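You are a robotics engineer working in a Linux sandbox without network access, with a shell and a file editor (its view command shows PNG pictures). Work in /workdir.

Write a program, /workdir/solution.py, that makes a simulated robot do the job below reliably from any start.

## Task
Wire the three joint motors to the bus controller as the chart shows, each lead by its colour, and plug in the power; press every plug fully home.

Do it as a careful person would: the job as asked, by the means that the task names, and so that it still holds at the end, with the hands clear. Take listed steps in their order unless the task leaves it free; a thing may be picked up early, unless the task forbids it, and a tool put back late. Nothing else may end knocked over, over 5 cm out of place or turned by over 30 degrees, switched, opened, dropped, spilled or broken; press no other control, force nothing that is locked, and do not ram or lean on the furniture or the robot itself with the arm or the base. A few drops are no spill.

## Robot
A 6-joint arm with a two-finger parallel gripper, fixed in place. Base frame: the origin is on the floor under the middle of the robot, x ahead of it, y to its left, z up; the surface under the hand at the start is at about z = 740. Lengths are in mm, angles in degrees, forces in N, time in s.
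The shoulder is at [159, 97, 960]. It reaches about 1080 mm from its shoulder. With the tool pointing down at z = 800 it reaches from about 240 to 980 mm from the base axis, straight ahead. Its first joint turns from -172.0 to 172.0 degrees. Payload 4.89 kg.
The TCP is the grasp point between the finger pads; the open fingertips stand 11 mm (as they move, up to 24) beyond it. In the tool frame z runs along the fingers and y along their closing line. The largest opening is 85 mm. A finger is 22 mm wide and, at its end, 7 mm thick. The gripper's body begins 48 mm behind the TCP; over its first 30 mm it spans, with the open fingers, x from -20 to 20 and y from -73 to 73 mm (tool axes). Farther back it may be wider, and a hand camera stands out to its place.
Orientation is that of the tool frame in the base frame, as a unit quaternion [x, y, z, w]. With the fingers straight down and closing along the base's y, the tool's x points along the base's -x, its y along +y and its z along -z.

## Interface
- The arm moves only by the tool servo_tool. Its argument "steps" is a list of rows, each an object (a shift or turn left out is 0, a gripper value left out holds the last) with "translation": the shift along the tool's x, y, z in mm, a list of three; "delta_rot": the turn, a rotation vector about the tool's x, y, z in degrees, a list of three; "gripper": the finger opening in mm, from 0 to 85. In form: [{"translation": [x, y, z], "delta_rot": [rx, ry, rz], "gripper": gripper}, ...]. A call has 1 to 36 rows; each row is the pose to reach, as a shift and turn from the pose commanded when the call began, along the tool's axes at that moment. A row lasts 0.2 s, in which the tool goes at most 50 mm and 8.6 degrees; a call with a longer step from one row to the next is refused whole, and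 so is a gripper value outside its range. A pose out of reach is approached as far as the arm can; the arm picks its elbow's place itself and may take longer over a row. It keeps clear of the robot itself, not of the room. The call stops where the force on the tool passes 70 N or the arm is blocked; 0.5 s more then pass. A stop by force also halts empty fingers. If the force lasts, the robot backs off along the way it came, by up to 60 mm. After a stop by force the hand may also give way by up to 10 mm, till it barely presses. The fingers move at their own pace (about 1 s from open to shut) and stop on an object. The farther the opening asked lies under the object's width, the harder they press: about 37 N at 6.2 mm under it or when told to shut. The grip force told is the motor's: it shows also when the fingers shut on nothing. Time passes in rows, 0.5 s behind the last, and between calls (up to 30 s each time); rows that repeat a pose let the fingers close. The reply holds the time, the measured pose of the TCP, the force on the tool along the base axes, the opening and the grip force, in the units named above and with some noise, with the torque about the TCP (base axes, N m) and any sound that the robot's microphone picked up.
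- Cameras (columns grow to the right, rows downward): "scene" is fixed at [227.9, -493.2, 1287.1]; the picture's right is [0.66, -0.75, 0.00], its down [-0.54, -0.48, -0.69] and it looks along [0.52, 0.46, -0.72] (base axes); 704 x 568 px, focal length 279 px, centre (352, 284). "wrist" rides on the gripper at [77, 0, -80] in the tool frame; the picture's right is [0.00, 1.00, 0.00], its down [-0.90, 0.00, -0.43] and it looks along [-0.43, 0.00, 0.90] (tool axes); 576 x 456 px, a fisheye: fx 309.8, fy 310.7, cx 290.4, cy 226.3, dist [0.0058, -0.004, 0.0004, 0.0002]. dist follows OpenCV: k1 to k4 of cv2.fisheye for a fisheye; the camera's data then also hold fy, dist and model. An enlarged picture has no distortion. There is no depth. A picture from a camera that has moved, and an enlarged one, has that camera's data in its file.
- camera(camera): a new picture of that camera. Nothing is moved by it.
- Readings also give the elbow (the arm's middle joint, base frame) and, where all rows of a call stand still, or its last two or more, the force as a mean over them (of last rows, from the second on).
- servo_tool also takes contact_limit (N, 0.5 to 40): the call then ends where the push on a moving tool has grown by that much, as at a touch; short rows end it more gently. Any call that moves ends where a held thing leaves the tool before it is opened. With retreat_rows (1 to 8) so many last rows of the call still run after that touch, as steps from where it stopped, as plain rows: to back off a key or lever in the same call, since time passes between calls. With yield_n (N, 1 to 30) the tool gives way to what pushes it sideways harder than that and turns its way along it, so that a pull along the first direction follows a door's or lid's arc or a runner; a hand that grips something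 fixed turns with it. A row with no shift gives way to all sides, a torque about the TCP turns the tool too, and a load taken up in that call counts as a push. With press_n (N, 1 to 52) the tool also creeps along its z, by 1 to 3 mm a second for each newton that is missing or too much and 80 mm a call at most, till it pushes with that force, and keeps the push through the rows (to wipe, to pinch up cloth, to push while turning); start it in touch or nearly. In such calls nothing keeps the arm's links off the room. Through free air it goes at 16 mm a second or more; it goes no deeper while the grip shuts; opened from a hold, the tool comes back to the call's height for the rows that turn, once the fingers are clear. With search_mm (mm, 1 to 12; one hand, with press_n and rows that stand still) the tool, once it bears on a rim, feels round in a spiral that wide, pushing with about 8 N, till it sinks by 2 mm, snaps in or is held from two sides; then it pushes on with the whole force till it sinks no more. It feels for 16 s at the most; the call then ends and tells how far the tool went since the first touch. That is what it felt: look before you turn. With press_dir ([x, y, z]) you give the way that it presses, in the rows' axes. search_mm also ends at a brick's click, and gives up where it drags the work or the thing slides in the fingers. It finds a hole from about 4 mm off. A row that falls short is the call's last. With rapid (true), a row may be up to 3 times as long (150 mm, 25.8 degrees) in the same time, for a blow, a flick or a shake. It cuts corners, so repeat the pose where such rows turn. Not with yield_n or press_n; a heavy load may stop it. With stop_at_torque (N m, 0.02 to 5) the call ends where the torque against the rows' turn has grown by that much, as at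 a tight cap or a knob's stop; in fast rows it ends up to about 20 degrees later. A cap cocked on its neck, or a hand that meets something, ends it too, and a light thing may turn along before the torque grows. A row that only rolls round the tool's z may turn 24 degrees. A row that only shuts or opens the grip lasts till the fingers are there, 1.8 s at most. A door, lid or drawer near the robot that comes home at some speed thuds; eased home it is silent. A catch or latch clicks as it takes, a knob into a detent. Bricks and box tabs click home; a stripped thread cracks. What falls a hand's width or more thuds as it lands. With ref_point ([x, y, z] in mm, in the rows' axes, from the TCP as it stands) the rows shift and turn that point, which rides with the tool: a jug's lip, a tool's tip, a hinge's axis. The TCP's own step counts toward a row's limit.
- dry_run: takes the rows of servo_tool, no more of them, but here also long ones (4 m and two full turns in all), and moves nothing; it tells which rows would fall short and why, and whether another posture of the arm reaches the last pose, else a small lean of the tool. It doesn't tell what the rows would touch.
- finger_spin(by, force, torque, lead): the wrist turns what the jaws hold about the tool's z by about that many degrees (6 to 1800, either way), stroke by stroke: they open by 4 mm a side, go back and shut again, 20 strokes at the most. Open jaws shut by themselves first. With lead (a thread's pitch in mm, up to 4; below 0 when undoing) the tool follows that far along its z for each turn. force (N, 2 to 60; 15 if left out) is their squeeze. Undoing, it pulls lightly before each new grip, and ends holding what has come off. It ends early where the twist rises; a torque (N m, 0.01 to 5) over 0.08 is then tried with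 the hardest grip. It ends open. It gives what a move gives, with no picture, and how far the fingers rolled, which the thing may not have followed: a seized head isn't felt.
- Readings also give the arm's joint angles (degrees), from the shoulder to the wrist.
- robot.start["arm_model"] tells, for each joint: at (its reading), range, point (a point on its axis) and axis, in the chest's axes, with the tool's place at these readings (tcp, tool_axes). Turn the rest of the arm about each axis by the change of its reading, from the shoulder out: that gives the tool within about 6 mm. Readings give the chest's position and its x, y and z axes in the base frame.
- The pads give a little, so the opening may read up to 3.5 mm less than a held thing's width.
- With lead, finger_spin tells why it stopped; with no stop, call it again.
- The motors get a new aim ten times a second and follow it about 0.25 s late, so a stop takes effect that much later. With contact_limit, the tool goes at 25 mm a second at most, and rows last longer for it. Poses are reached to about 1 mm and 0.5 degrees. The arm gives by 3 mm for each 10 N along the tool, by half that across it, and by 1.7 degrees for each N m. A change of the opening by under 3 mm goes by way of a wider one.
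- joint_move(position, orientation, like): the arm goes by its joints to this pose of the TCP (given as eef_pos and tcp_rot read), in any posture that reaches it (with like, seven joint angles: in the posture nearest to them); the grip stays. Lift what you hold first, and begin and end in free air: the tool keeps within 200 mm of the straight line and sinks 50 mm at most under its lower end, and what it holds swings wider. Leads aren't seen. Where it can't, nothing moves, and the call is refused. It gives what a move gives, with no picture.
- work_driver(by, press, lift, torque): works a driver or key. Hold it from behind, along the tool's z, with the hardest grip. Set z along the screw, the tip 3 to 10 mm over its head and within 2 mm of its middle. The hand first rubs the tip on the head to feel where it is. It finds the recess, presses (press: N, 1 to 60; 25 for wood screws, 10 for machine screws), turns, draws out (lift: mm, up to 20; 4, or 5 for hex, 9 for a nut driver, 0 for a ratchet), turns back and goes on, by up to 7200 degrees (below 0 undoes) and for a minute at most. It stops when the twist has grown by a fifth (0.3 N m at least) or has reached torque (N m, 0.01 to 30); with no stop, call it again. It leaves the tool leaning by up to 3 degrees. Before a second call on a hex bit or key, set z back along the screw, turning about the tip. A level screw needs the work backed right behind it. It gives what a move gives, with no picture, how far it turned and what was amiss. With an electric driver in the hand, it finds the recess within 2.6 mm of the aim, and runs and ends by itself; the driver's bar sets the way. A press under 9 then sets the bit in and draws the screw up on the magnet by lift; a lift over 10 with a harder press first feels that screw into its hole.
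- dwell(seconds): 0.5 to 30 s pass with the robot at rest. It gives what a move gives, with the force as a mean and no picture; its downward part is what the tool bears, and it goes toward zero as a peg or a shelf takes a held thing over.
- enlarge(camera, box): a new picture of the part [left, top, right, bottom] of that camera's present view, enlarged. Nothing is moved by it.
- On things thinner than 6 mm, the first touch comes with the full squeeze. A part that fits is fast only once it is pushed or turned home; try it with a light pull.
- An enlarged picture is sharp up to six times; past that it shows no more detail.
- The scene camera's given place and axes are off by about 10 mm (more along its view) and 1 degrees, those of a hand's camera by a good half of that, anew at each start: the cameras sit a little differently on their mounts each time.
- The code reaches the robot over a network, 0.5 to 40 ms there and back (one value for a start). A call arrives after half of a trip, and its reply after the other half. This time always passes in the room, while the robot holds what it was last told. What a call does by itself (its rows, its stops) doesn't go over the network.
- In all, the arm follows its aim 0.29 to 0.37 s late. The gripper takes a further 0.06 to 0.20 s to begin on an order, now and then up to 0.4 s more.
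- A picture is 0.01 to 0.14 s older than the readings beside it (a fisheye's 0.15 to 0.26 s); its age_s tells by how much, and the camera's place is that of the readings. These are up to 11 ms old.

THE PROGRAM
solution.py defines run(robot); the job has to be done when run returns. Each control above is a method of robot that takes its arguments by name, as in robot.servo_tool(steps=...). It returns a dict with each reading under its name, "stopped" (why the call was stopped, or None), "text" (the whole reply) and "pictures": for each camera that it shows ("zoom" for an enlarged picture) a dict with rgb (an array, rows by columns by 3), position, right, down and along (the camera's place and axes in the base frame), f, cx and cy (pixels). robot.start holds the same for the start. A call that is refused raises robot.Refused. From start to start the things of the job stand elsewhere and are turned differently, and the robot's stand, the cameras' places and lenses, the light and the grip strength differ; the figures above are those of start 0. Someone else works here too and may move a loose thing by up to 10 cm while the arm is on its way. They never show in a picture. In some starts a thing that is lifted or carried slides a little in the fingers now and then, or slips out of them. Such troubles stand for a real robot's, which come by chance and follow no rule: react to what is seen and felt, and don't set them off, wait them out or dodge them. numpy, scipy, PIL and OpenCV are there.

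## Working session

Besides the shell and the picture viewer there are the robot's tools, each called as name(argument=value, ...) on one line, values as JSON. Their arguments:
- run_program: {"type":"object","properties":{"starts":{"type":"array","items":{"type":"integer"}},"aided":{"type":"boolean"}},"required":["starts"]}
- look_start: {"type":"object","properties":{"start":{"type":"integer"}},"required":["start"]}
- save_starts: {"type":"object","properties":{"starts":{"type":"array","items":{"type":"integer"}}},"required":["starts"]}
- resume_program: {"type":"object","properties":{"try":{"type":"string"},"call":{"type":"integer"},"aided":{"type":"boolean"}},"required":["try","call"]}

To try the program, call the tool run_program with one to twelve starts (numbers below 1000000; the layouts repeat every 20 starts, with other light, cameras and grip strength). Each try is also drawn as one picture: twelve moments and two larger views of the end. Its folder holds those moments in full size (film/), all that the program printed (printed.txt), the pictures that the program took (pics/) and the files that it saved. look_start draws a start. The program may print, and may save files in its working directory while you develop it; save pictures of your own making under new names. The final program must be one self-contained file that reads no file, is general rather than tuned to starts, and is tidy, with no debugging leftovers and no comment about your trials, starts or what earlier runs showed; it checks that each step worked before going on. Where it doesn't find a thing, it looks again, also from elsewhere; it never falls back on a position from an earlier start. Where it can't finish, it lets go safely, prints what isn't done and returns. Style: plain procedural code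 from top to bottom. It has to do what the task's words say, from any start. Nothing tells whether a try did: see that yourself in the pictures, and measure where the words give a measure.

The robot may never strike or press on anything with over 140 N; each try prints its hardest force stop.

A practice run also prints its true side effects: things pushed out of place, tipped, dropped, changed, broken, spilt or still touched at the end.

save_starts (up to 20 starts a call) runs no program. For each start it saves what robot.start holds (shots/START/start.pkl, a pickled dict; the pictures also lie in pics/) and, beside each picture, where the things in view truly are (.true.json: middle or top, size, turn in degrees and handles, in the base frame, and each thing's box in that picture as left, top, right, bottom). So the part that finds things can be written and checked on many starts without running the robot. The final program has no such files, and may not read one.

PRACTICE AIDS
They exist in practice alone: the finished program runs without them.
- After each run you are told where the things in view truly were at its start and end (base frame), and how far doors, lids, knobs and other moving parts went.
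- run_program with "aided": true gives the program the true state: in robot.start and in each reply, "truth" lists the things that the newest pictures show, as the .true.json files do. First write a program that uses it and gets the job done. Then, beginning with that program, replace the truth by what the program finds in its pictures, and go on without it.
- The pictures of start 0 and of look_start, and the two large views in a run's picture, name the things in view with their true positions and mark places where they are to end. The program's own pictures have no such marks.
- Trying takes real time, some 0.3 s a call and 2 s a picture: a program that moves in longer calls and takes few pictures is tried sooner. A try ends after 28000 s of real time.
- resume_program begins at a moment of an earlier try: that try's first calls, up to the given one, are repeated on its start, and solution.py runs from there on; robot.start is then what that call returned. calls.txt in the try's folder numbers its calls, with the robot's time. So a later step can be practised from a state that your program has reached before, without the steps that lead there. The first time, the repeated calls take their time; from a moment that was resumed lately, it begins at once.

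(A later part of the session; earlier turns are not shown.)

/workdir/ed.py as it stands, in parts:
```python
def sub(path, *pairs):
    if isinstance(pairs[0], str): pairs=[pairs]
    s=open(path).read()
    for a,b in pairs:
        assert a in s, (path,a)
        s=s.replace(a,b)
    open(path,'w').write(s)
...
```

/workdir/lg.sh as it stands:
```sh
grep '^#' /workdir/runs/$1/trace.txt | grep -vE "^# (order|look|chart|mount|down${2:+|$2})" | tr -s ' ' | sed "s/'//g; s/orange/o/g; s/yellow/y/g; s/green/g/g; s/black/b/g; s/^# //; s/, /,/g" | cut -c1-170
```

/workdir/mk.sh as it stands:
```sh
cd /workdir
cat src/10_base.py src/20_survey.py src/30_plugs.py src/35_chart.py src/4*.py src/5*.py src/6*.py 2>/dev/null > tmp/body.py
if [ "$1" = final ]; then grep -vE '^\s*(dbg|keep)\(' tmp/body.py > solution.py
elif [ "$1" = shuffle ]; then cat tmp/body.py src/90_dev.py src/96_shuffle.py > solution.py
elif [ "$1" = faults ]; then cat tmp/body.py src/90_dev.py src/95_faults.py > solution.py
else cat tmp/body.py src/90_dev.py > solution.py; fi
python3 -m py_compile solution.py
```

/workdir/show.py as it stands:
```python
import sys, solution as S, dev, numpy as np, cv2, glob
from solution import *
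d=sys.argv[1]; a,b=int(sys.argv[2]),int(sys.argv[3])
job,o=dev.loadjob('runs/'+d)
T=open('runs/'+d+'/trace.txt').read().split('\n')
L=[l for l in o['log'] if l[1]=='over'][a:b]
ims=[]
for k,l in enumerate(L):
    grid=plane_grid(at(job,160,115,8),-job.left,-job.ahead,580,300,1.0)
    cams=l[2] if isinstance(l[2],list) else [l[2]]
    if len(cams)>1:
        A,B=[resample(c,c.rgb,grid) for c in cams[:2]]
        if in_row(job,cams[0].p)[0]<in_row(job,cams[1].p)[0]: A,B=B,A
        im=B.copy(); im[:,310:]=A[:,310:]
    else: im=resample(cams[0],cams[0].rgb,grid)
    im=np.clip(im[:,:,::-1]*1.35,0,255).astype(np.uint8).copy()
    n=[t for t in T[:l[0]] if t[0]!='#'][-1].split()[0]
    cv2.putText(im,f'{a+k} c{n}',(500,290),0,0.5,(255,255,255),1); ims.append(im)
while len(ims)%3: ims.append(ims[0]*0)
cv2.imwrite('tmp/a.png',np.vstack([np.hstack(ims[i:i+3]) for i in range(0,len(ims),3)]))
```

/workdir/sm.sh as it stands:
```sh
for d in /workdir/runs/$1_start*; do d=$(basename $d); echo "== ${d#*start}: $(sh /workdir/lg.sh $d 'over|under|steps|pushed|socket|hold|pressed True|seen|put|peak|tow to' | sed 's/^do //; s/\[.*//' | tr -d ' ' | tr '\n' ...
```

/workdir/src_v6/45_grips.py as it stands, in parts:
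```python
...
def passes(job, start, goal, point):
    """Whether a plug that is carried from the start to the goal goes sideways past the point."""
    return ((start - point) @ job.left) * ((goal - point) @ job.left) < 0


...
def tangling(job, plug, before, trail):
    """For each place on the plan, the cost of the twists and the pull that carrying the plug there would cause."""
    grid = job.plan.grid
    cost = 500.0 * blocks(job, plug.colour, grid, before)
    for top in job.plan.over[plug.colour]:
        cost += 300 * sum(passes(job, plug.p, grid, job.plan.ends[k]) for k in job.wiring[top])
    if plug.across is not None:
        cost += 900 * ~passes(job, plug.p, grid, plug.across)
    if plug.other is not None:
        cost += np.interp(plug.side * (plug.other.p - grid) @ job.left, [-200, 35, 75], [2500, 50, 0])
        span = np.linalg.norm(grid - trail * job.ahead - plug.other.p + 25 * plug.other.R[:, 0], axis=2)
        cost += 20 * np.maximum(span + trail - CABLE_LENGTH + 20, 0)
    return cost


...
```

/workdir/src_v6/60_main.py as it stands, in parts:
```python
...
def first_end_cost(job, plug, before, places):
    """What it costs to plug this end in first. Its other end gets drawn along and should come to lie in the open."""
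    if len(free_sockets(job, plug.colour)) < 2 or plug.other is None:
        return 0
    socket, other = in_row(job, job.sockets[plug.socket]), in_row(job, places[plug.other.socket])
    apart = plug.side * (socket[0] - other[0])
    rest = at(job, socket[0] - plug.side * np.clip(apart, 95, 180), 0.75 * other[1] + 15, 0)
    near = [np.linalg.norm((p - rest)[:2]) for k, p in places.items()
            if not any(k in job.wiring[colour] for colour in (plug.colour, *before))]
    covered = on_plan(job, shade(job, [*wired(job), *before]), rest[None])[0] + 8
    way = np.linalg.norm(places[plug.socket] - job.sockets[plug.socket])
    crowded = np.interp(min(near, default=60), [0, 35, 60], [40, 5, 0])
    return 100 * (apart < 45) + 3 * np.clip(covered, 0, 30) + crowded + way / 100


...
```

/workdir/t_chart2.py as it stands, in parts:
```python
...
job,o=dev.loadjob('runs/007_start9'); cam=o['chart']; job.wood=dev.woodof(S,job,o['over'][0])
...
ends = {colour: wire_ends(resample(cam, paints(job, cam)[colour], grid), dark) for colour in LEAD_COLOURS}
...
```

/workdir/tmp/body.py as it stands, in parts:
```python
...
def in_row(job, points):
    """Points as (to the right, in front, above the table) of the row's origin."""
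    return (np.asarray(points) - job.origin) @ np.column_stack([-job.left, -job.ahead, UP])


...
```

View /workdir/tmp/a.png

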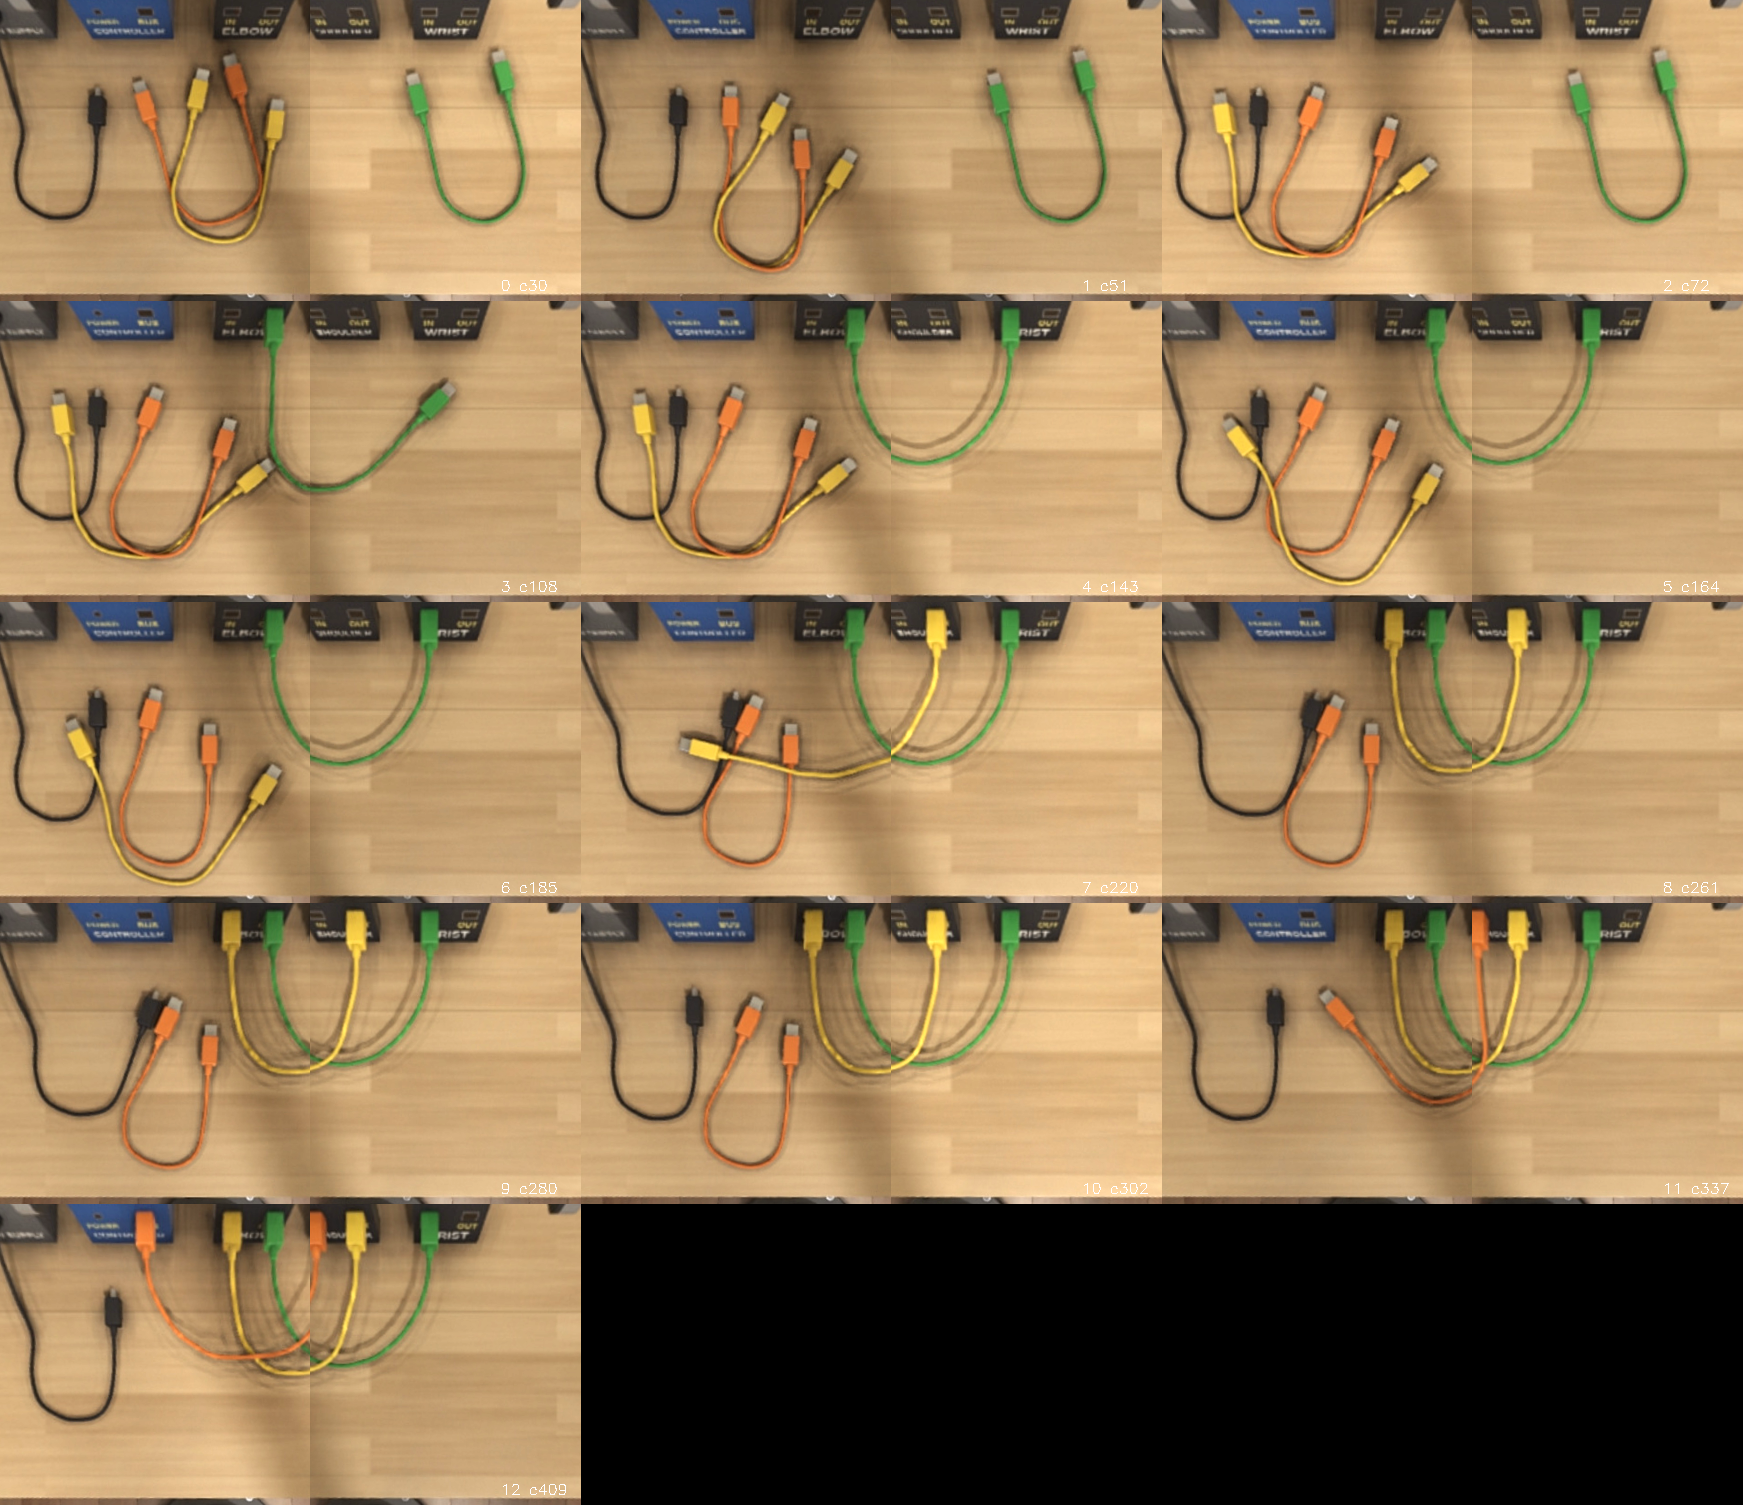

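```bash
cd /workdir && for d in runs/02[6-9]_* runs/03[014]_*; do if grep -q '^# do .*across' $d/trace.txt 2>/dev/null; then echo "${d#runs/}: $(grep -A14 '^# do .*across' $d/trace.txt | grep -E '^# (put at|tow to)' | tr -s ' ' | tr '\n' ' ') black $(grep '^# over' $d/trace.txt | head -1 | sed "s/.*black': //") calls $(wc -l < $d/calls.txt) tows $(grep -c '^# tow \[' $d/trace.txt)"; fi; done; cat t_plan.py
```

```text
026_start221: # put at [ -8. 116. 6.5] 0.0  black [(-34, 74, 0, 0.92)]} calls 416 tows 0
026_start236: # put at [48. 94. 6.5] 0.0  black [(-36, 62, -15, 0.84)]} calls 397 tows 0
026_start241: # put at [ -8. 114. 6.5] 0.0  black [(-34, 74, 0, 0.92)]} calls 419 tows 0
026_start256: # put at [48. 94. 6.5] 0.0  black [(-36, 60, -15, 0.83)]} calls 399 tows 0
026_start276: # put at [48. 94. 6.5] 0.0  black [(-38, 60, 0, 0.81)]} calls 401 tows 0
027_start321: # put at [ -6. 116. 6.5] 0.0  black [(-34, 74, 0, 0.91)]} calls 425 tows 0
028_start406: # put at [234. 56. 6.5] -0.0  black [(-44, 36, 0, 0.63)]} calls 486 tows 1
029_start428: # put at [160. 62. 6.5] 0.0 # put at [136. 104. 6.5] 0.0  black [(-64, 66, 0, 0.85)]} calls 824 tows 7
029_start432: # put at [160. 66. 6.5] 0.0  black [(-42, 84, 0, 0.95)]} calls 481 tows 0
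031_start461: # put at [ -8. 112. 6.5] 0.0  black [(-34, 74, 0, 0.91)]} calls 546 tows 0
031_start476: # put at [48. 94. 6.5] 0.0  black [(-40, 60, 0, 0.82)]} calls 409 tows 0
034_start501: # put at [-70. 82. 6.5] 0.0  black [(-34, 74, 0, 0.91)]} calls 485 tows 2
import solution as S, dev, numpy as np, cv2, pickle, sys, time
from solution import *
store=pickle.load(open('tmp/first.pkl','rb'))
N=int(sys.argv[1]) if len(sys.argv)>1 else 2
for k in (map(int,sys.argv[2:]) if len(sys.argv)>2 else range(20)):
    j,l=store[k]; dev.unz(l,set()); job=SimpleNamespace(**j); job.seated={}; job.shades={}; job.moved_aside=Counter(); job.tows=Counter()
    cams=list(l[2]); it=iter(cams+cams[-1:]*5)
    S.place_camera=lambda *a,**k:None; S.look=lambda job:next(it)
    S._trace.clear(); loose=look_over(job,LEAD_COLOURS); t=time.time()
    steps=next_steps(job,list(LEAD_COLOURS),loose)
    orders=sorted([t[8:] for t in S._trace if t.startswith('# order')],key=lambda t:int(t.split()[1]))
    print(k,''.join(f"{t[0]}/{c[0]} " for c,v in job.plan.over.items() for t in v),' | '.join(orders[:N]).replace(', ',',').replace(',[0]]',']').replace('b ',' '))
    if steps[0].plug.across is not None: print('   across',steps[0].plug.colour,steps[0].plug.socket,in_row(job,free_spot(job,steps[0].plug)[0]),[t for t in S._trace if t.startswith('# under')])
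```

```bash
cd /workdir && rm -rf src_v6 && cp -r src src_v6 && sh mk.sh && sed -i 's/job.tows=Counter()/job.tows=Counter(); job.confirmed=set()/' t_plan.py && python3 t_plan.py 2 > tmp/plan_before.txt; cat > e1.py <<'EOF'
from ed import *
sub("src/45_grips.py",
("""    if plug.across is not None:
        cost += 900""",
"""    if plug.colour != "black":
        power = job.plan.ends[0]
        cost += 100 * (passes(job, plug.p, grid, power) & ((grid - power) @ job.left > 0))
    if plug.across is not None:
        cost += 900"""))
sub("src/60_main.py",
("""    near = [np.linalg.norm((p - rest)[:2]) for k, p in places.items()
            if not any(k in job.wiring[colour] for colour in (plug.colour, *before))]
""",
"""    waiting = [p for k, p in places.items() if not any(k in job.wiring[colour] for colour in (plug.colour, *before))]
    near = [np.linalg.norm((p - rest)[:2]) for p in waiting]
    beneath = any(abs(in_row(job, p)[0] - socket[0]) < 20 for p in waiting)
"""),
("+ crowded + way / 100", "+ crowded + 3 * beneath + way / 100"))
EOF
python3 e1.py && rm e1.py && sh mk.sh && python3 t_plan.py 2 > tmp/plan_after.txt; diff tmp/plan_before.txt tmp/plan_after.txt | cut -c1-230
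```

```text
1,4c1,4
< 0 y/g  ygo 4 [] [[3,2],[1,1],[57,2]] | yog 20 [(3,[154,56])] [[3,2],[59,2],[1,1]]
< 1 y/o  yog 38 [(4,[84,126])] [[1,3],[82,3],[2,173]] | ygo 38 [(4,[84,126])] [[1,3],[2,109],[82,3]]
< 2  yog 5 [] [[1,2],[81,2],[2,188]] | ygo 5 [] [[1,2],[2,120],[81,2]]
< 3  yog 6 [] [[1,2],[155,3],[2,41]] | ygo 6 [] [[1,2],[2,41],[160,3]]
---
> 0 y/g  ygo 4 [] [[6,2],[1,1],[57,2]] | yog 20 [(3,[154,56])] [[6,2],[59,2],[1,1]]
> 1 y/o  yog 40 [(4,[84,126])] [[4,3],[82,3],[2,173]] | ygo 40 [(4,[84,126])] [[4,3],[2,109],[82,3]]
> 2  yog 5 [] [[4,2],[81,2],[2,188]] | ygo 5 [] [[4,2],[2,120],[81,2]]
> 3  yog 6 [] [[1,5],[155,3],[2,41]] | ygo 6 [] [[1,5],[2,41],[160,3]]
6c6
< 5 y/o  gyo 26 [(4,[58,64])] [[1,1],[101,4],[144,2]] | ygo 53 [(3,[172,88]),(6,[276,56]),(4,[58,64])] [[101,4],[1,1],[144,2]]
---
> 5 y/o  gyo 26 [(4,[58,64])] [[4,1],[101,4],[144,2]] | ygo 53 [(3,[172,88]),(6,[276,56]),(4,[58,64])] [[101,4],[1,1],[144,2]]
10,11c10,11
< 9 o/y  ygo 72 [(4,[18,56])] [[120,5],[1,1],[153,2]] | gyo 83 [(5,[116,106]),(4,[18,56])] [[1,1],[108,5],[153,2]]
< 10 y/o  ygo 41 [(3,[182,84]),(4,[56,58])] [[119,3],[1,1],[152,2]] | gyo 41 [(5,[136,134]),(4,[56,58])] [[1,1],[168,3],[152,2]]
---
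> 9 o/y  ygo 72 [(4,[18,56])] [[120,5],[1,1],[153,2]] | gyo 83 [(5,[116,106]),(4,[18,56])] [[4,1],[108,5],[153,2]]
> 10 y/o  ygo 41 [(3,[182,84]),(4,[56,58])] [[119,3],[1,1],[152,2]] | gyo 41 [(5,[136,134]),(4,[56,58])] [[4,1],[168,3],[152,2]]
19,20c19,20
< 17  oyg 18 [(2,[160,148])] [[1,2],[2,52],[2,180]] | yog 19 [(4,[84,124])] [[2,2],[86,2],[2,180]]
< 18  oyg 20 [(2,[142,64])] [[4,2],[1,1],[2,191]] | yog 20 [(4,[80,116])] [[1,1],[75,2],[2,191]]
---
> 17  oyg 18 [(2,[160,148])] [[1,2],[2,52],[2,180]] | yog 20 [(4,[84,124])] [[5,2],[86,2],[2,180]]
> 18  oyg 20 [(2,[142,64])] [[4,2],[1,1],[2,191]] | yog 20 [(4,[80,116])] [[4,1],[75,2],[2,191]]
```

run_program(starts=[501,510,481,490,480,482,497,498,485,489], aided=true)

```text
start 501: the program ran to its end; ended at 767 s after 437 calls; force stops 0; side effects: none; picture: runs/035_start501/film.png
truly, at the start (base frame, mm): orange lead middle [399.0, -334.0, 743.0]; orange plug middle [499.0, -336.0, 746.0], turned -118.0 degrees; orange plug middle [454.0, -417.0, 746.0], turned -118.0 degrees; yellow lead middle [386.0, -323.0, 744.0]; yellow plug middle [470.0, -381.0, 746.0], turned -149.0 degrees; yellow plug middle [395.0, -413.0, 746.0], turned -142.0 degrees; green lead middle [213.0, -527.0, 743.0]; green plug middle [311.0, -533.0, 746.0], turned -120.0 degrees; green plug middle [267.0, -610.0, 746.0], turned -120.0 degrees; power lead middle [538.0, -229.0, 749.0]; black plug middle [529.0, -297.0, 746.0], turned -137.0 degrees; wiring chart middle [577.0, -707.0, 873.0], turned -154.0 degrees
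truly, at the end (base frame, mm): orange lead middle [418.0, -388.0, 769.0]; orange plug middle [535.0, -381.0, 782.0], turned -135.0 degrees; orange plug middle [410.0, -505.0, 782.0], turned -135.0 degrees; yellow lead middle [374.0, -425.0, 769.0]; yellow plug middle [481.0, -435.0, 782.0], turned -135.0 degrees; yellow plug middle [385.0, -531.0, 782.0], turned -135.0 degrees; green lead middle [341.0, -461.0, 772.0]; green plug middle [456.0, -460.0, 782.0], turned -135.0 degrees; green plug middle [340.0, -576.0, 782.0], turned -135.0 degrees; power lead middle [539.0, -265.0, 761.0]; black plug middle [563.0, -350.0, 782.0], turned -135.0 degrees; wiring chart middle [577.0, -707.0, 873.0], turned -154.0 degrees
Done: every plug is home.

start 510: the program ran to its end; ended at 742 s after 427 calls; force stops 0; side effects: none; picture: runs/035_start510/film.png
truly, at the start (base frame, mm): orange lead middle [589.0, -277.0, 743.0]; orange plug middle [684.0, -300.0, 746.0], turned -130.0 degrees; orange plug middle [627.0, -368.0, 746.0], turned -130.0 degrees; yellow lead middle [517.0, -262.0, 744.0]; yellow plug middle [614.0, -284.0, 747.0], turned -128.0 degrees; yellow plug middle [557.0, -352.0, 746.0], turned -129.0 degrees; green lead middle [416.0, -356.0, 743.0]; green plug middle [503.0, -402.0, 746.0], turned -145.0 degrees; green plug middle [431.0, -454.0, 746.0], turned -145.0 degrees; power lead middle [721.0, -190.0, 749.0]; black plug middle [720.0, -254.0, 746.0], turned -139.0 degrees
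truly, at the end (base frame, mm): orange lead middle [594.0, -352.0, 773.0]; orange plug middle [712.0, -345.0, 782.0], turned -135.0 degrees; orange plug middle [588.0, -470.0, 782.0], turned -135.0 degrees; yellow lead middle [551.0, -388.0, 770.0]; yellow plug middle [658.0, -399.0, 782.0], turned -135.0 degrees; yellow plug middle [562.0, -495.0, 782.0], turned -135.0 degrees; green lead middle [518.0, -426.0, 769.0]; green plug middle [633.0, -424.0, 782.0], turned -135.0 degrees; green plug middle [517.0, -540.0, 782.0], turned -135.0 degrees; power lead middle [714.0, -232.0, 761.0]; black plug middle [740.0, -314.0, 782.0], turned -135.0 degrees; wiring chart middle [828.0, -660.0, 873.0], turned -152.0 degrees
Done: every plug is home.

start 481: the program ran to its end; ended at 746 s after 425 calls; force stops 0; side effects: none; picture: runs/035_start481/film.png
truly, at the start (base frame, mm): orange lead middle [399.0, -334.0, 743.0]; orange plug middle [499.0, -336.0, 746.0], turned -118.0 degrees; orange plug middle [454.0, -417.0, 746.0], turned -118.0 degrees; yellow lead middle [386.0, -323.0, 744.0]; yellow plug middle [470.0, -381.0, 746.0], turned -149.0 degrees; yellow plug middle [395.0, -413.0, 746.0], turned -142.0 degrees; green lead middle [213.0, -527.0, 743.0]; green plug middle [311.0, -533.0, 746.0], turned -120.0 degrees; green plug middle [267.0, -610.0, 746.0], turned -120.0 degrees; power lead middle [538.0, -229.0, 749.0]; black plug middle [529.0, -297.0, 746.0], turned -137.0 degrees; wiring chart middle [577.0, -707.0, 873.0], turned -154.0 degrees
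truly, at the end (base frame, mm): orange lead middle [417.0, -388.0, 774.0]; orange plug middle [535.0, -381.0, 782.0], turned -135.0 degrees; orange plug middle [410.0, -505.0, 782.0], turned -135.0 degrees; yellow lead middle [374.0, -423.0, 771.0]; yellow plug middle [481.0, -434.0, 782.0], turned -135.0 degrees; yellow plug middle [385.0, -531.0, 782.0], turned -135.0 degrees; green lead middle [341.0, -462.0, 770.0]; green plug middle [456.0, -460.0, 782.0], turned -135.0 degrees; green plug middle [340.0, -576.0, 782.0], turned -135.0 degrees; power lead middle [539.0, -265.0, 761.0]; black plug middle [563.0, -350.0, 782.0], turned -135.0 degrees; wiring chart middle [577.0, -707.0, 873.0], turned -154.0 degrees
Done: every plug is home.

start 490: the program ran to its end; ended at 644 s after 399 calls; force stops 0; side effects: none; picture: runs/035_start490/film.png
truly, at the start (base frame, mm): orange lead middle [589.0, -277.0, 743.0]; orange plug middle [684.0, -301.0, 746.0], turned -130.0 degrees; orange plug middle [627.0, -368.0, 746.0], turned -130.0 degrees; yellow lead middle [517.0, -263.0, 744.0]; yellow plug middle [613.0, -284.0, 747.0], turned -128.0 degrees; yellow plug middle [557.0, -352.0, 746.0], turned -129.0 degrees; green lead middle [416.0, -356.0, 743.0]; green plug middle [502.0, -403.0, 746.0], turned -145.0 degrees; green plug middle [431.0, -454.0, 746.0], turned -145.0 degrees; power lead middle [721.0, -190.0, 749.0]; black plug middle [720.0, -255.0, 746.0], turned -139.0 degrees
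truly, at the end (base frame, mm): orange lead middle [594.0, -352.0, 773.0]; orange plug middle [712.0, -346.0, 782.0], turned -135.0 degrees; orange plug middle [587.0, -470.0, 782.0], turned -135.0 degrees; yellow lead middle [551.0, -388.0, 770.0]; yellow plug middle [658.0, -399.0, 782.0], turned -135.0 degrees; yellow plug middle [562.0, -495.0, 782.0], turned -135.0 degrees; green lead middle [518.0, -426.0, 770.0]; green plug middle [632.0, -425.0, 782.0], turned -135.0 degrees; green plug middle [517.0, -540.0, 782.0], turned -136.0 degrees; power lead middle [714.0, -232.0, 760.0]; black plug middle [740.0, -314.0, 782.0], turned -135.0 degrees; wiring chart middle [828.0, -661.0, 873.0], turned -152.0 degrees
Done: every plug is home.

start 480: the program ran to its end; ended at 801 s after 451 calls; force stops 0; side effects: none; picture: runs/035_start480/film.png
truly, at the start (base frame, mm): orange lead middle [475.0, -196.0, 743.0]; orange plug middle [568.0, -228.0, 746.0], turned -136.0 degrees; orange plug middle [505.0, -290.0, 746.0], turned -136.0 degrees; yellow lead middle [361.0, -256.0, 744.0]; yellow plug middle [443.0, -309.0, 746.0], turned -149.0 degrees; yellow plug middle [368.0, -355.0, 747.0], turned -150.0 degrees; green lead middle [379.0, -317.0, 743.0]; green plug middle [438.0, -396.0, 746.0], turned -170.0 degrees; green plug middle [351.0, -412.0, 746.0], turned -170.0 degrees; power lead middle [627.0, -146.0, 749.0]; black plug middle [638.0, -203.0, 746.0], turned -137.0 degrees
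truly, at the end (base frame, mm): orange lead middle [488.0, -317.0, 772.0]; orange plug middle [606.0, -310.0, 782.0], turned -135.0 degrees; orange plug middle [481.0, -435.0, 782.0], turned -135.0 degrees; yellow lead middle [446.0, -353.0, 768.0]; yellow plug middle [552.0, -364.0, 782.0], turned -135.0 degrees; yellow plug middle [456.0, -460.0, 782.0], turned -135.0 degrees; green lead middle [412.0, -392.0, 768.0]; green plug middle [526.0, -389.0, 782.0], turned -135.0 degrees; green plug middle [410.0, -505.0, 782.0], turned -135.0 degrees; power lead middle [607.0, -198.0, 760.0]; black plug middle [634.0, -279.0, 782.0], turned -135.0 degrees; wiring chart middle [728.0, -631.0, 873.0], turned -148.0 degrees
Done: every plug is home.

start 482: the program ran to its end; ended at 592 s after 358 calls; force stops 0; side effects: none; picture: runs/035_start482/film.png
truly, at the start (base frame, mm): orange lead middle [517.0, -287.0, 743.0]; orange plug middle [596.0, -345.0, 746.0], turned -153.0 degrees; orange plug middle [518.0, -385.0, 746.0], turned -153.0 degrees; yellow lead middle [406.0, -382.0, 743.0]; yellow plug middle [483.0, -442.0, 746.0], turned -155.0 degrees; yellow plug middle [404.0, -480.0, 746.0], turned -155.0 degrees; green lead middle [298.0, -598.0, 743.0]; green plug middle [395.0, -609.0, 746.0], turned -123.0 degrees; green plug middle [347.0, -683.0, 746.0], turned -123.0 degrees; power lead middle [652.0, -271.0, 749.0]; black plug middle [666.0, -342.0, 746.0], turned -141.0 degrees
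truly, at the end (base frame, mm): orange lead middle [524.0, -423.0, 772.0]; orange plug middle [641.0, -416.0, 782.0], turned -135.0 degrees; orange plug middle [517.0, -541.0, 782.0], turned -135.0 degrees; yellow lead middle [480.0, -459.0, 768.0]; yellow plug middle [587.0, -470.0, 782.0], turned -135.0 degrees; yellow plug middle [491.0, -566.0, 782.0], turned -135.0 degrees; green lead middle [447.0, -496.0, 774.0]; green plug middle [562.0, -495.0, 782.0], turned -135.0 degrees; green plug middle [446.0, -611.0, 782.0], turned -135.0 degrees; power lead middle [642.0, -304.0, 760.0]; black plug middle [670.0, -385.0, 782.0], turned -135.0 degrees; wiring chart middle [748.0, -652.0, 873.0], turned -140.0 degrees
Done: every plug is home.

start 497: the program ran to its end; ended at 668 s after 400 calls; force stops 0; side effects: none; picture: runs/035_start497/film.png
truly, at the start (base frame, mm): orange lead middle [538.0, -265.0, 743.0]; orange plug middle [621.0, -317.0, 746.0], turned -149.0 degrees; orange plug middle [546.0, -363.0, 746.0], turned -148.0 degrees; yellow lead middle [403.0, -364.0, 743.0]; yellow plug middle [499.0, -382.0, 746.0], turned -127.0 degrees; yellow plug middle [446.0, -452.0, 746.0], turned -127.0 degrees; green lead middle [385.0, -463.0, 743.0]; green plug middle [456.0, -535.0, 746.0], turned -165.0 degrees; green plug middle [371.0, -557.0, 746.0], turned -165.0 degrees; power lead middle [681.0, -243.0, 749.0]; black plug middle [694.0, -313.0, 746.0], turned -128.0 degrees
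truly, at the end (base frame, mm): orange lead middle [559.0, -388.0, 771.0]; orange plug middle [676.0, -380.0, 782.0], turned -134.0 degrees; orange plug middle [552.0, -505.0, 782.0], turned -135.0 degrees; yellow lead middle [516.0, -423.0, 771.0]; yellow plug middle [623.0, -434.0, 782.0], turned -135.0 degrees; yellow plug middle [527.0, -530.0, 782.0], turned -135.0 degrees; green lead middle [480.0, -464.0, 773.0]; green plug middle [597.0, -460.0, 782.0], turned -135.0 degrees; green plug middle [482.0, -576.0, 782.0], turned -135.0 degrees; power lead middle [680.0, -265.0, 760.0]; black plug middle [705.0, -350.0, 782.0], turned -135.0 degrees; wiring chart middle [757.0, -704.0, 873.0], turned -132.0 degrees
Done: every plug is home.

start 498: the program ran to its end; ended at 652 s after 387 calls; force stops 0; side effects: none; picture: runs/035_start498/film.png
truly, at the start (base frame, mm): orange lead middle [606.0, -374.0, 743.0]; orange plug middle [671.0, -447.0, 746.0], turned -165.0 degrees; orange plug middle [586.0, -470.0, 746.0], turned -165.0 degrees; yellow lead middle [476.0, -457.0, 743.0]; yellow plug middle [548.0, -523.0, 746.0], turned -159.0 degrees; yellow plug middle [466.0, -554.0, 746.0], turned -159.0 degrees; green lead middle [370.0, -672.0, 743.0]; green plug middle [468.0, -683.0, 746.0], turned -123.0 degrees; green plug middle [420.0, -757.0, 746.0], turned -123.0 degrees; power lead middle [718.0, -331.0, 749.0]; black plug middle [708.0, -397.0, 746.0], turned -141.0 degrees
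truly, at the end (base frame, mm): orange lead middle [594.0, -494.0, 771.0]; orange plug middle [711.0, -487.0, 782.0], turned -135.0 degrees; orange plug middle [587.0, -611.0, 782.0], turned -135.0 degrees; yellow lead middle [551.0, -530.0, 768.0]; yellow plug middle [658.0, -541.0, 782.0], turned -135.0 degrees; yellow plug middle [562.0, -637.0, 782.0], turned -135.0 degrees; green lead middle [518.0, -567.0, 773.0]; green plug middle [633.0, -566.0, 782.0], turned -135.0 degrees; green plug middle [516.0, -682.0, 782.0], turned -135.0 degrees; power lead middle [714.0, -373.0, 761.0]; black plug middle [740.0, -456.0, 782.0], turned -135.0 degrees
Done: every plug is home.

start 485: the program ran to its end; ended at 643 s after 380 calls; force stops 0; side effects: none; picture: runs/035_start485/film.png
truly, at the start (base frame, mm): orange lead middle [440.0, -272.0, 743.0]; orange plug middle [536.0, -293.0, 746.0], turned -129.0 degrees; orange plug middle [481.0, -361.0, 746.0], turned -129.0 degrees; yellow lead middle [404.0, -207.0, 744.0]; yellow plug middle [461.0, -288.0, 747.0], turned -171.0 degrees; yellow plug middle [373.0, -300.0, 746.0], turned -171.0 degrees; green lead middle [305.0, -428.0, 743.0]; green plug middle [398.0, -395.0, 746.0], turned -97.0 degrees; green plug middle [388.0, -482.0, 746.0], turned -97.0 degrees; power lead middle [577.0, -186.0, 749.0]; black plug middle [560.0, -251.0, 746.0], turned -142.0 degrees
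truly, at the end (base frame, mm): orange lead middle [453.0, -352.0, 774.0]; orange plug middle [570.0, -345.0, 782.0], turned -135.0 degrees; orange plug middle [446.0, -470.0, 782.0], turned -135.0 degrees; yellow lead middle [409.0, -388.0, 771.0]; yellow plug middle [516.0, -399.0, 782.0], turned -135.0 degrees; yellow plug middle [420.0, -495.0, 782.0], turned -135.0 degrees; green lead middle [377.0, -426.0, 770.0]; green plug middle [491.0, -425.0, 782.0], turned -135.0 degrees; green plug middle [375.0, -541.0, 782.0], turned -135.0 degrees; power lead middle [575.0, -229.0, 761.0]; black plug middle [599.0, -314.0, 782.0], turned -135.0 degrees; wiring chart middle [665.0, -677.0, 873.0], turned -143.0 degrees
Done: every plug is home.

start 489: the program ran to its end; ended at 683 s after 413 calls; force stops 0; side effects: none; picture: runs/035_start489/film.png
truly, at the start (base frame, mm): orange lead middle [458.0, -378.0, 744.0]; orange plug middle [545.0, -416.0, 746.0], turned -142.0 degrees; orange plug middle [481.0, -476.0, 746.0], turned -142.0 degrees; yellow lead middle [426.0, -396.0, 743.0]; yellow plug middle [505.0, -451.0, 746.0], turned -150.0 degrees; yellow plug middle [430.0, -495.0, 746.0], turned -153.0 degrees; green lead middle [310.0, -561.0, 743.0]; green plug middle [408.0, -563.0, 746.0], turned -118.0 degrees; green plug middle [367.0, -641.0, 746.0], turned -118.0 degrees; power lead middle [576.0, -333.0, 749.0]; black plug middle [576.0, -396.0, 746.0], turned -133.0 degrees
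truly, at the end (base frame, mm): orange lead middle [453.0, -494.0, 773.0]; orange plug middle [571.0, -486.0, 782.0], turned -135.0 degrees; orange plug middle [446.0, -611.0, 782.0], turned -135.0 degrees; yellow lead middle [410.0, -530.0, 770.0]; yellow plug middle [517.0, -541.0, 782.0], turned -135.0 degrees; yellow plug middle [420.0, -637.0, 782.0], turned -135.0 degrees; green lead middle [377.0, -568.0, 770.0]; green plug middle [491.0, -566.0, 782.0], turned -135.0 degrees; green plug middle [375.0, -682.0, 782.0], turned -135.0 degrees; power lead middle [573.0, -372.0, 761.0]; black plug middle [599.0, -456.0, 782.0], turned -135.0 degrees
Done: every plug is home.
```

```bash
cd /workdir; sh sm.sh 035; for d in $(ls -d runs/0[23]*_start* | awk -F_start '$2%20==0'); do [ -f $d/trace.txt ] && echo "${d#runs/} $(grep -E '^# (do|FAILED|tow \[)' $d/trace.txt | sed 's/^# //; s/^do //; s/\[.*//' | tr -d ' ' | tr '\n' ' ' | sed 's/orange/o/g; s/yellow/y/g; s/green/g/g; s/black/b/g')"; done; python3 show.py 035_start480 0 12
```

```text
== 480: y5 tow y2 y5 tow y5 tow y5 g6 g3 o4 o1 b0 
== 481: o4aside FAILED y2across g3 g6 y5 o4aside tow y2 o4 o1 b0 
== 482: y5 y2 o4 o1 g3 g6 b0 
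== 485: g6 g3 o4aside y5 y2 o4 o1 b0 
== 489: o4aside y5 y2 tow y2 g6 g3 o4 o1 b0 
== 490: y5aside g6 g3 o4aside y5 y2 o4 o1 b0 
== 497: y2aside o1 o4 y2 y5 g3 g6 pressedFalse b0 
== 498: y2aside o4 o1 y5 doubt4 y2 g3 g6 b0 
== 501: o4aside y2across y5 o4aside y2 tow y2 o1 o4 g3 g6 b0 
== 510: y5aside g6 g3 o4aside y5 y2 o4 o1 pressedFalse b0 
027_start360 y2 tow down y2 down y5 tow down y5 down g6 down g3 down o4 down o1 down b0 down 
035_start480 y5 tow down y2 down y5 tow down y5 tow down y5 down g6 down g3 down o4 down o1 down b0 down 
```

View /workdir/tmp/a.png

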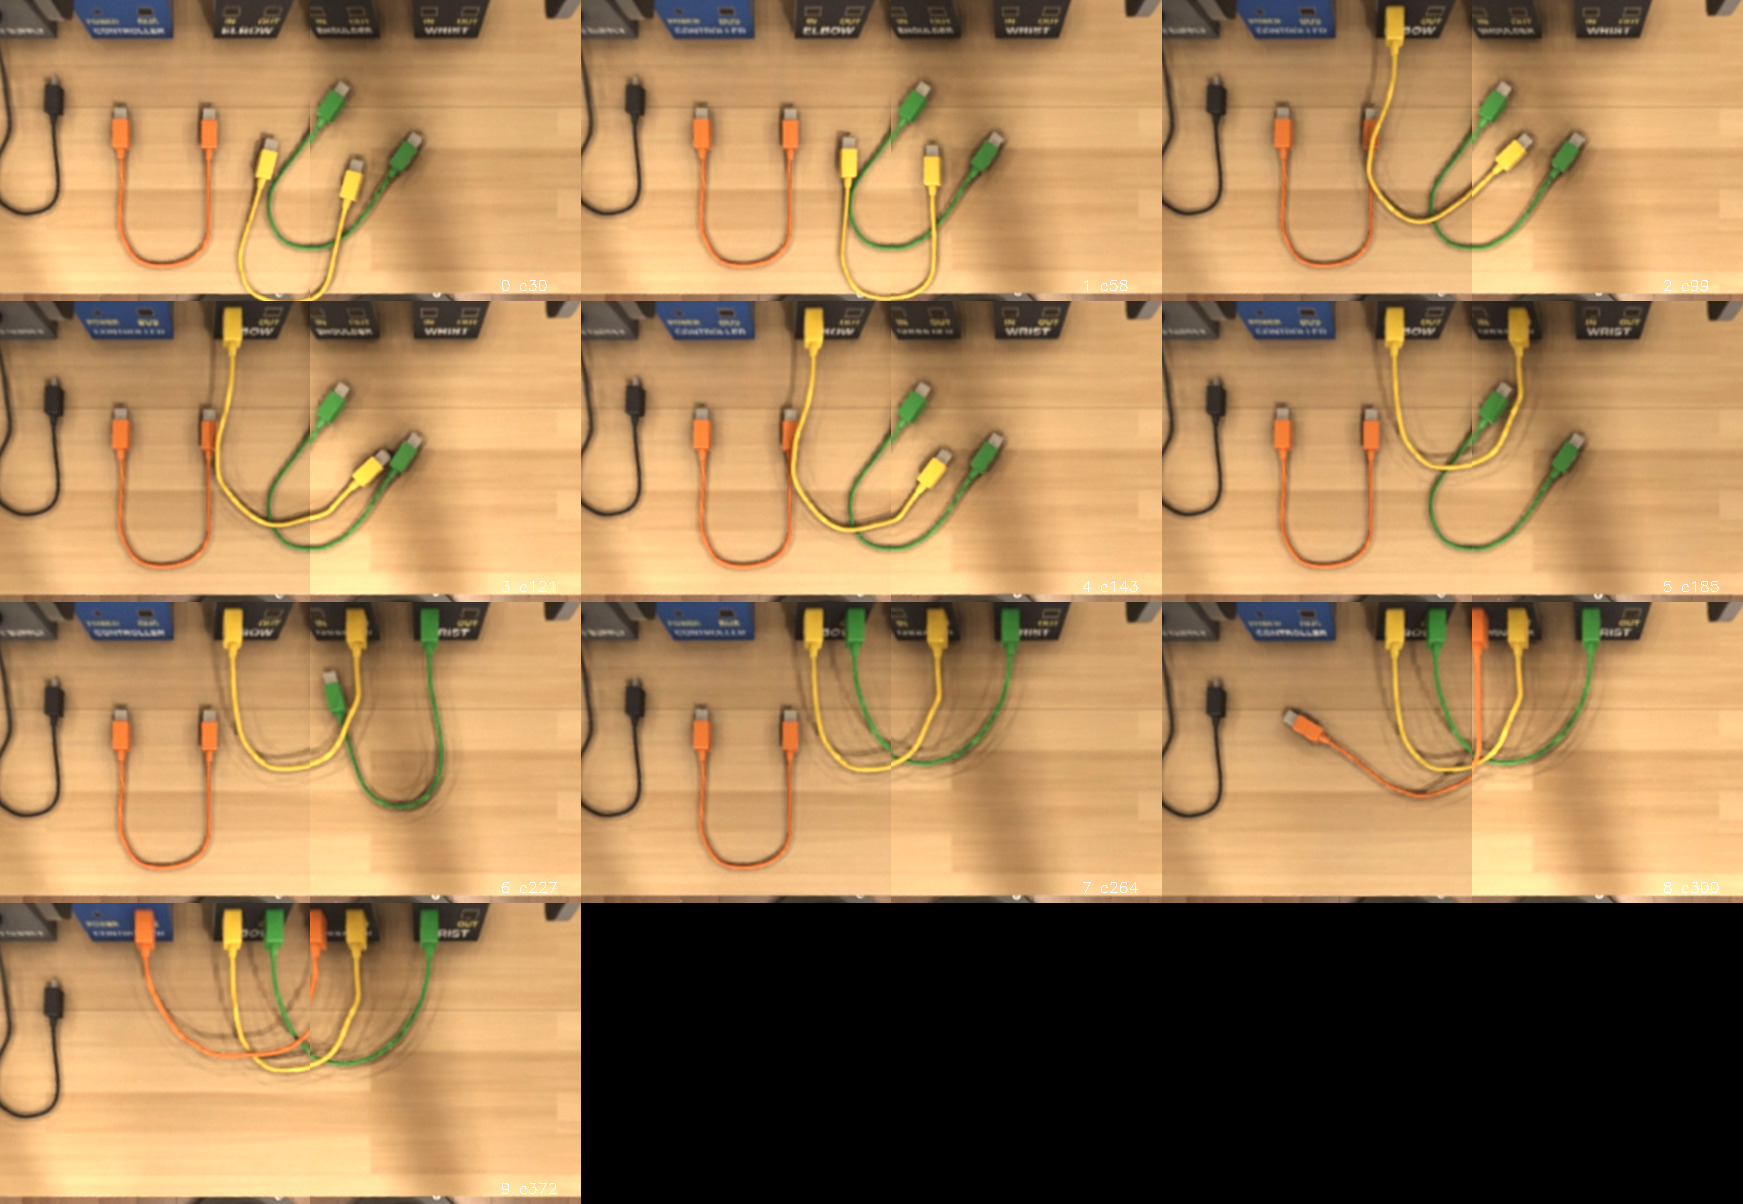

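```bash
cd /workdir && rm -rf src_v7 && cp -r src src_v7 && sh mk.sh final && cp solution.py tmp/final_036.py && diff tmp/final_032.py solution.py; awk 'length>120' solution.py | wc -l; grep -cE 'dbg|keep\(|truth|open\(|pickle' solution.py; ls runs shots | grep -oE '[0-9]+$' | sort -n | uniq | tail -3
```

```text
964a965,967
>     if plug.colour != "black":
>         power = job.plan.ends[0]
>         cost += 100 * (passes(job, plug.p, grid, power) & ((grid - power) @ job.left > 0))
1236,1237c1239,1241
<     near = [np.linalg.norm((p - rest)[:2]) for k, p in places.items()
<             if not any(k in job.wiring[colour] for colour in (plug.colour, *before))]
---
>     waiting = [p for k, p in places.items() if not any(k in job.wiring[colour] for colour in (plug.colour, *before))]
>     near = [np.linalg.norm((p - rest)[:2]) for p in waiting]
>     beneath = any(abs(in_row(job, p)[0] - socket[0]) < 20 for p in waiting)
1241c1245
<     return 100 * (apart < 45) + 3 * np.clip(covered, 0, 30) + crowded + way / 100
---
>     return 100 * (apart < 45) + 3 * np.clip(covered, 0, 30) + crowded + 3 * beneath + way / 100
0
0
517
518
519
```

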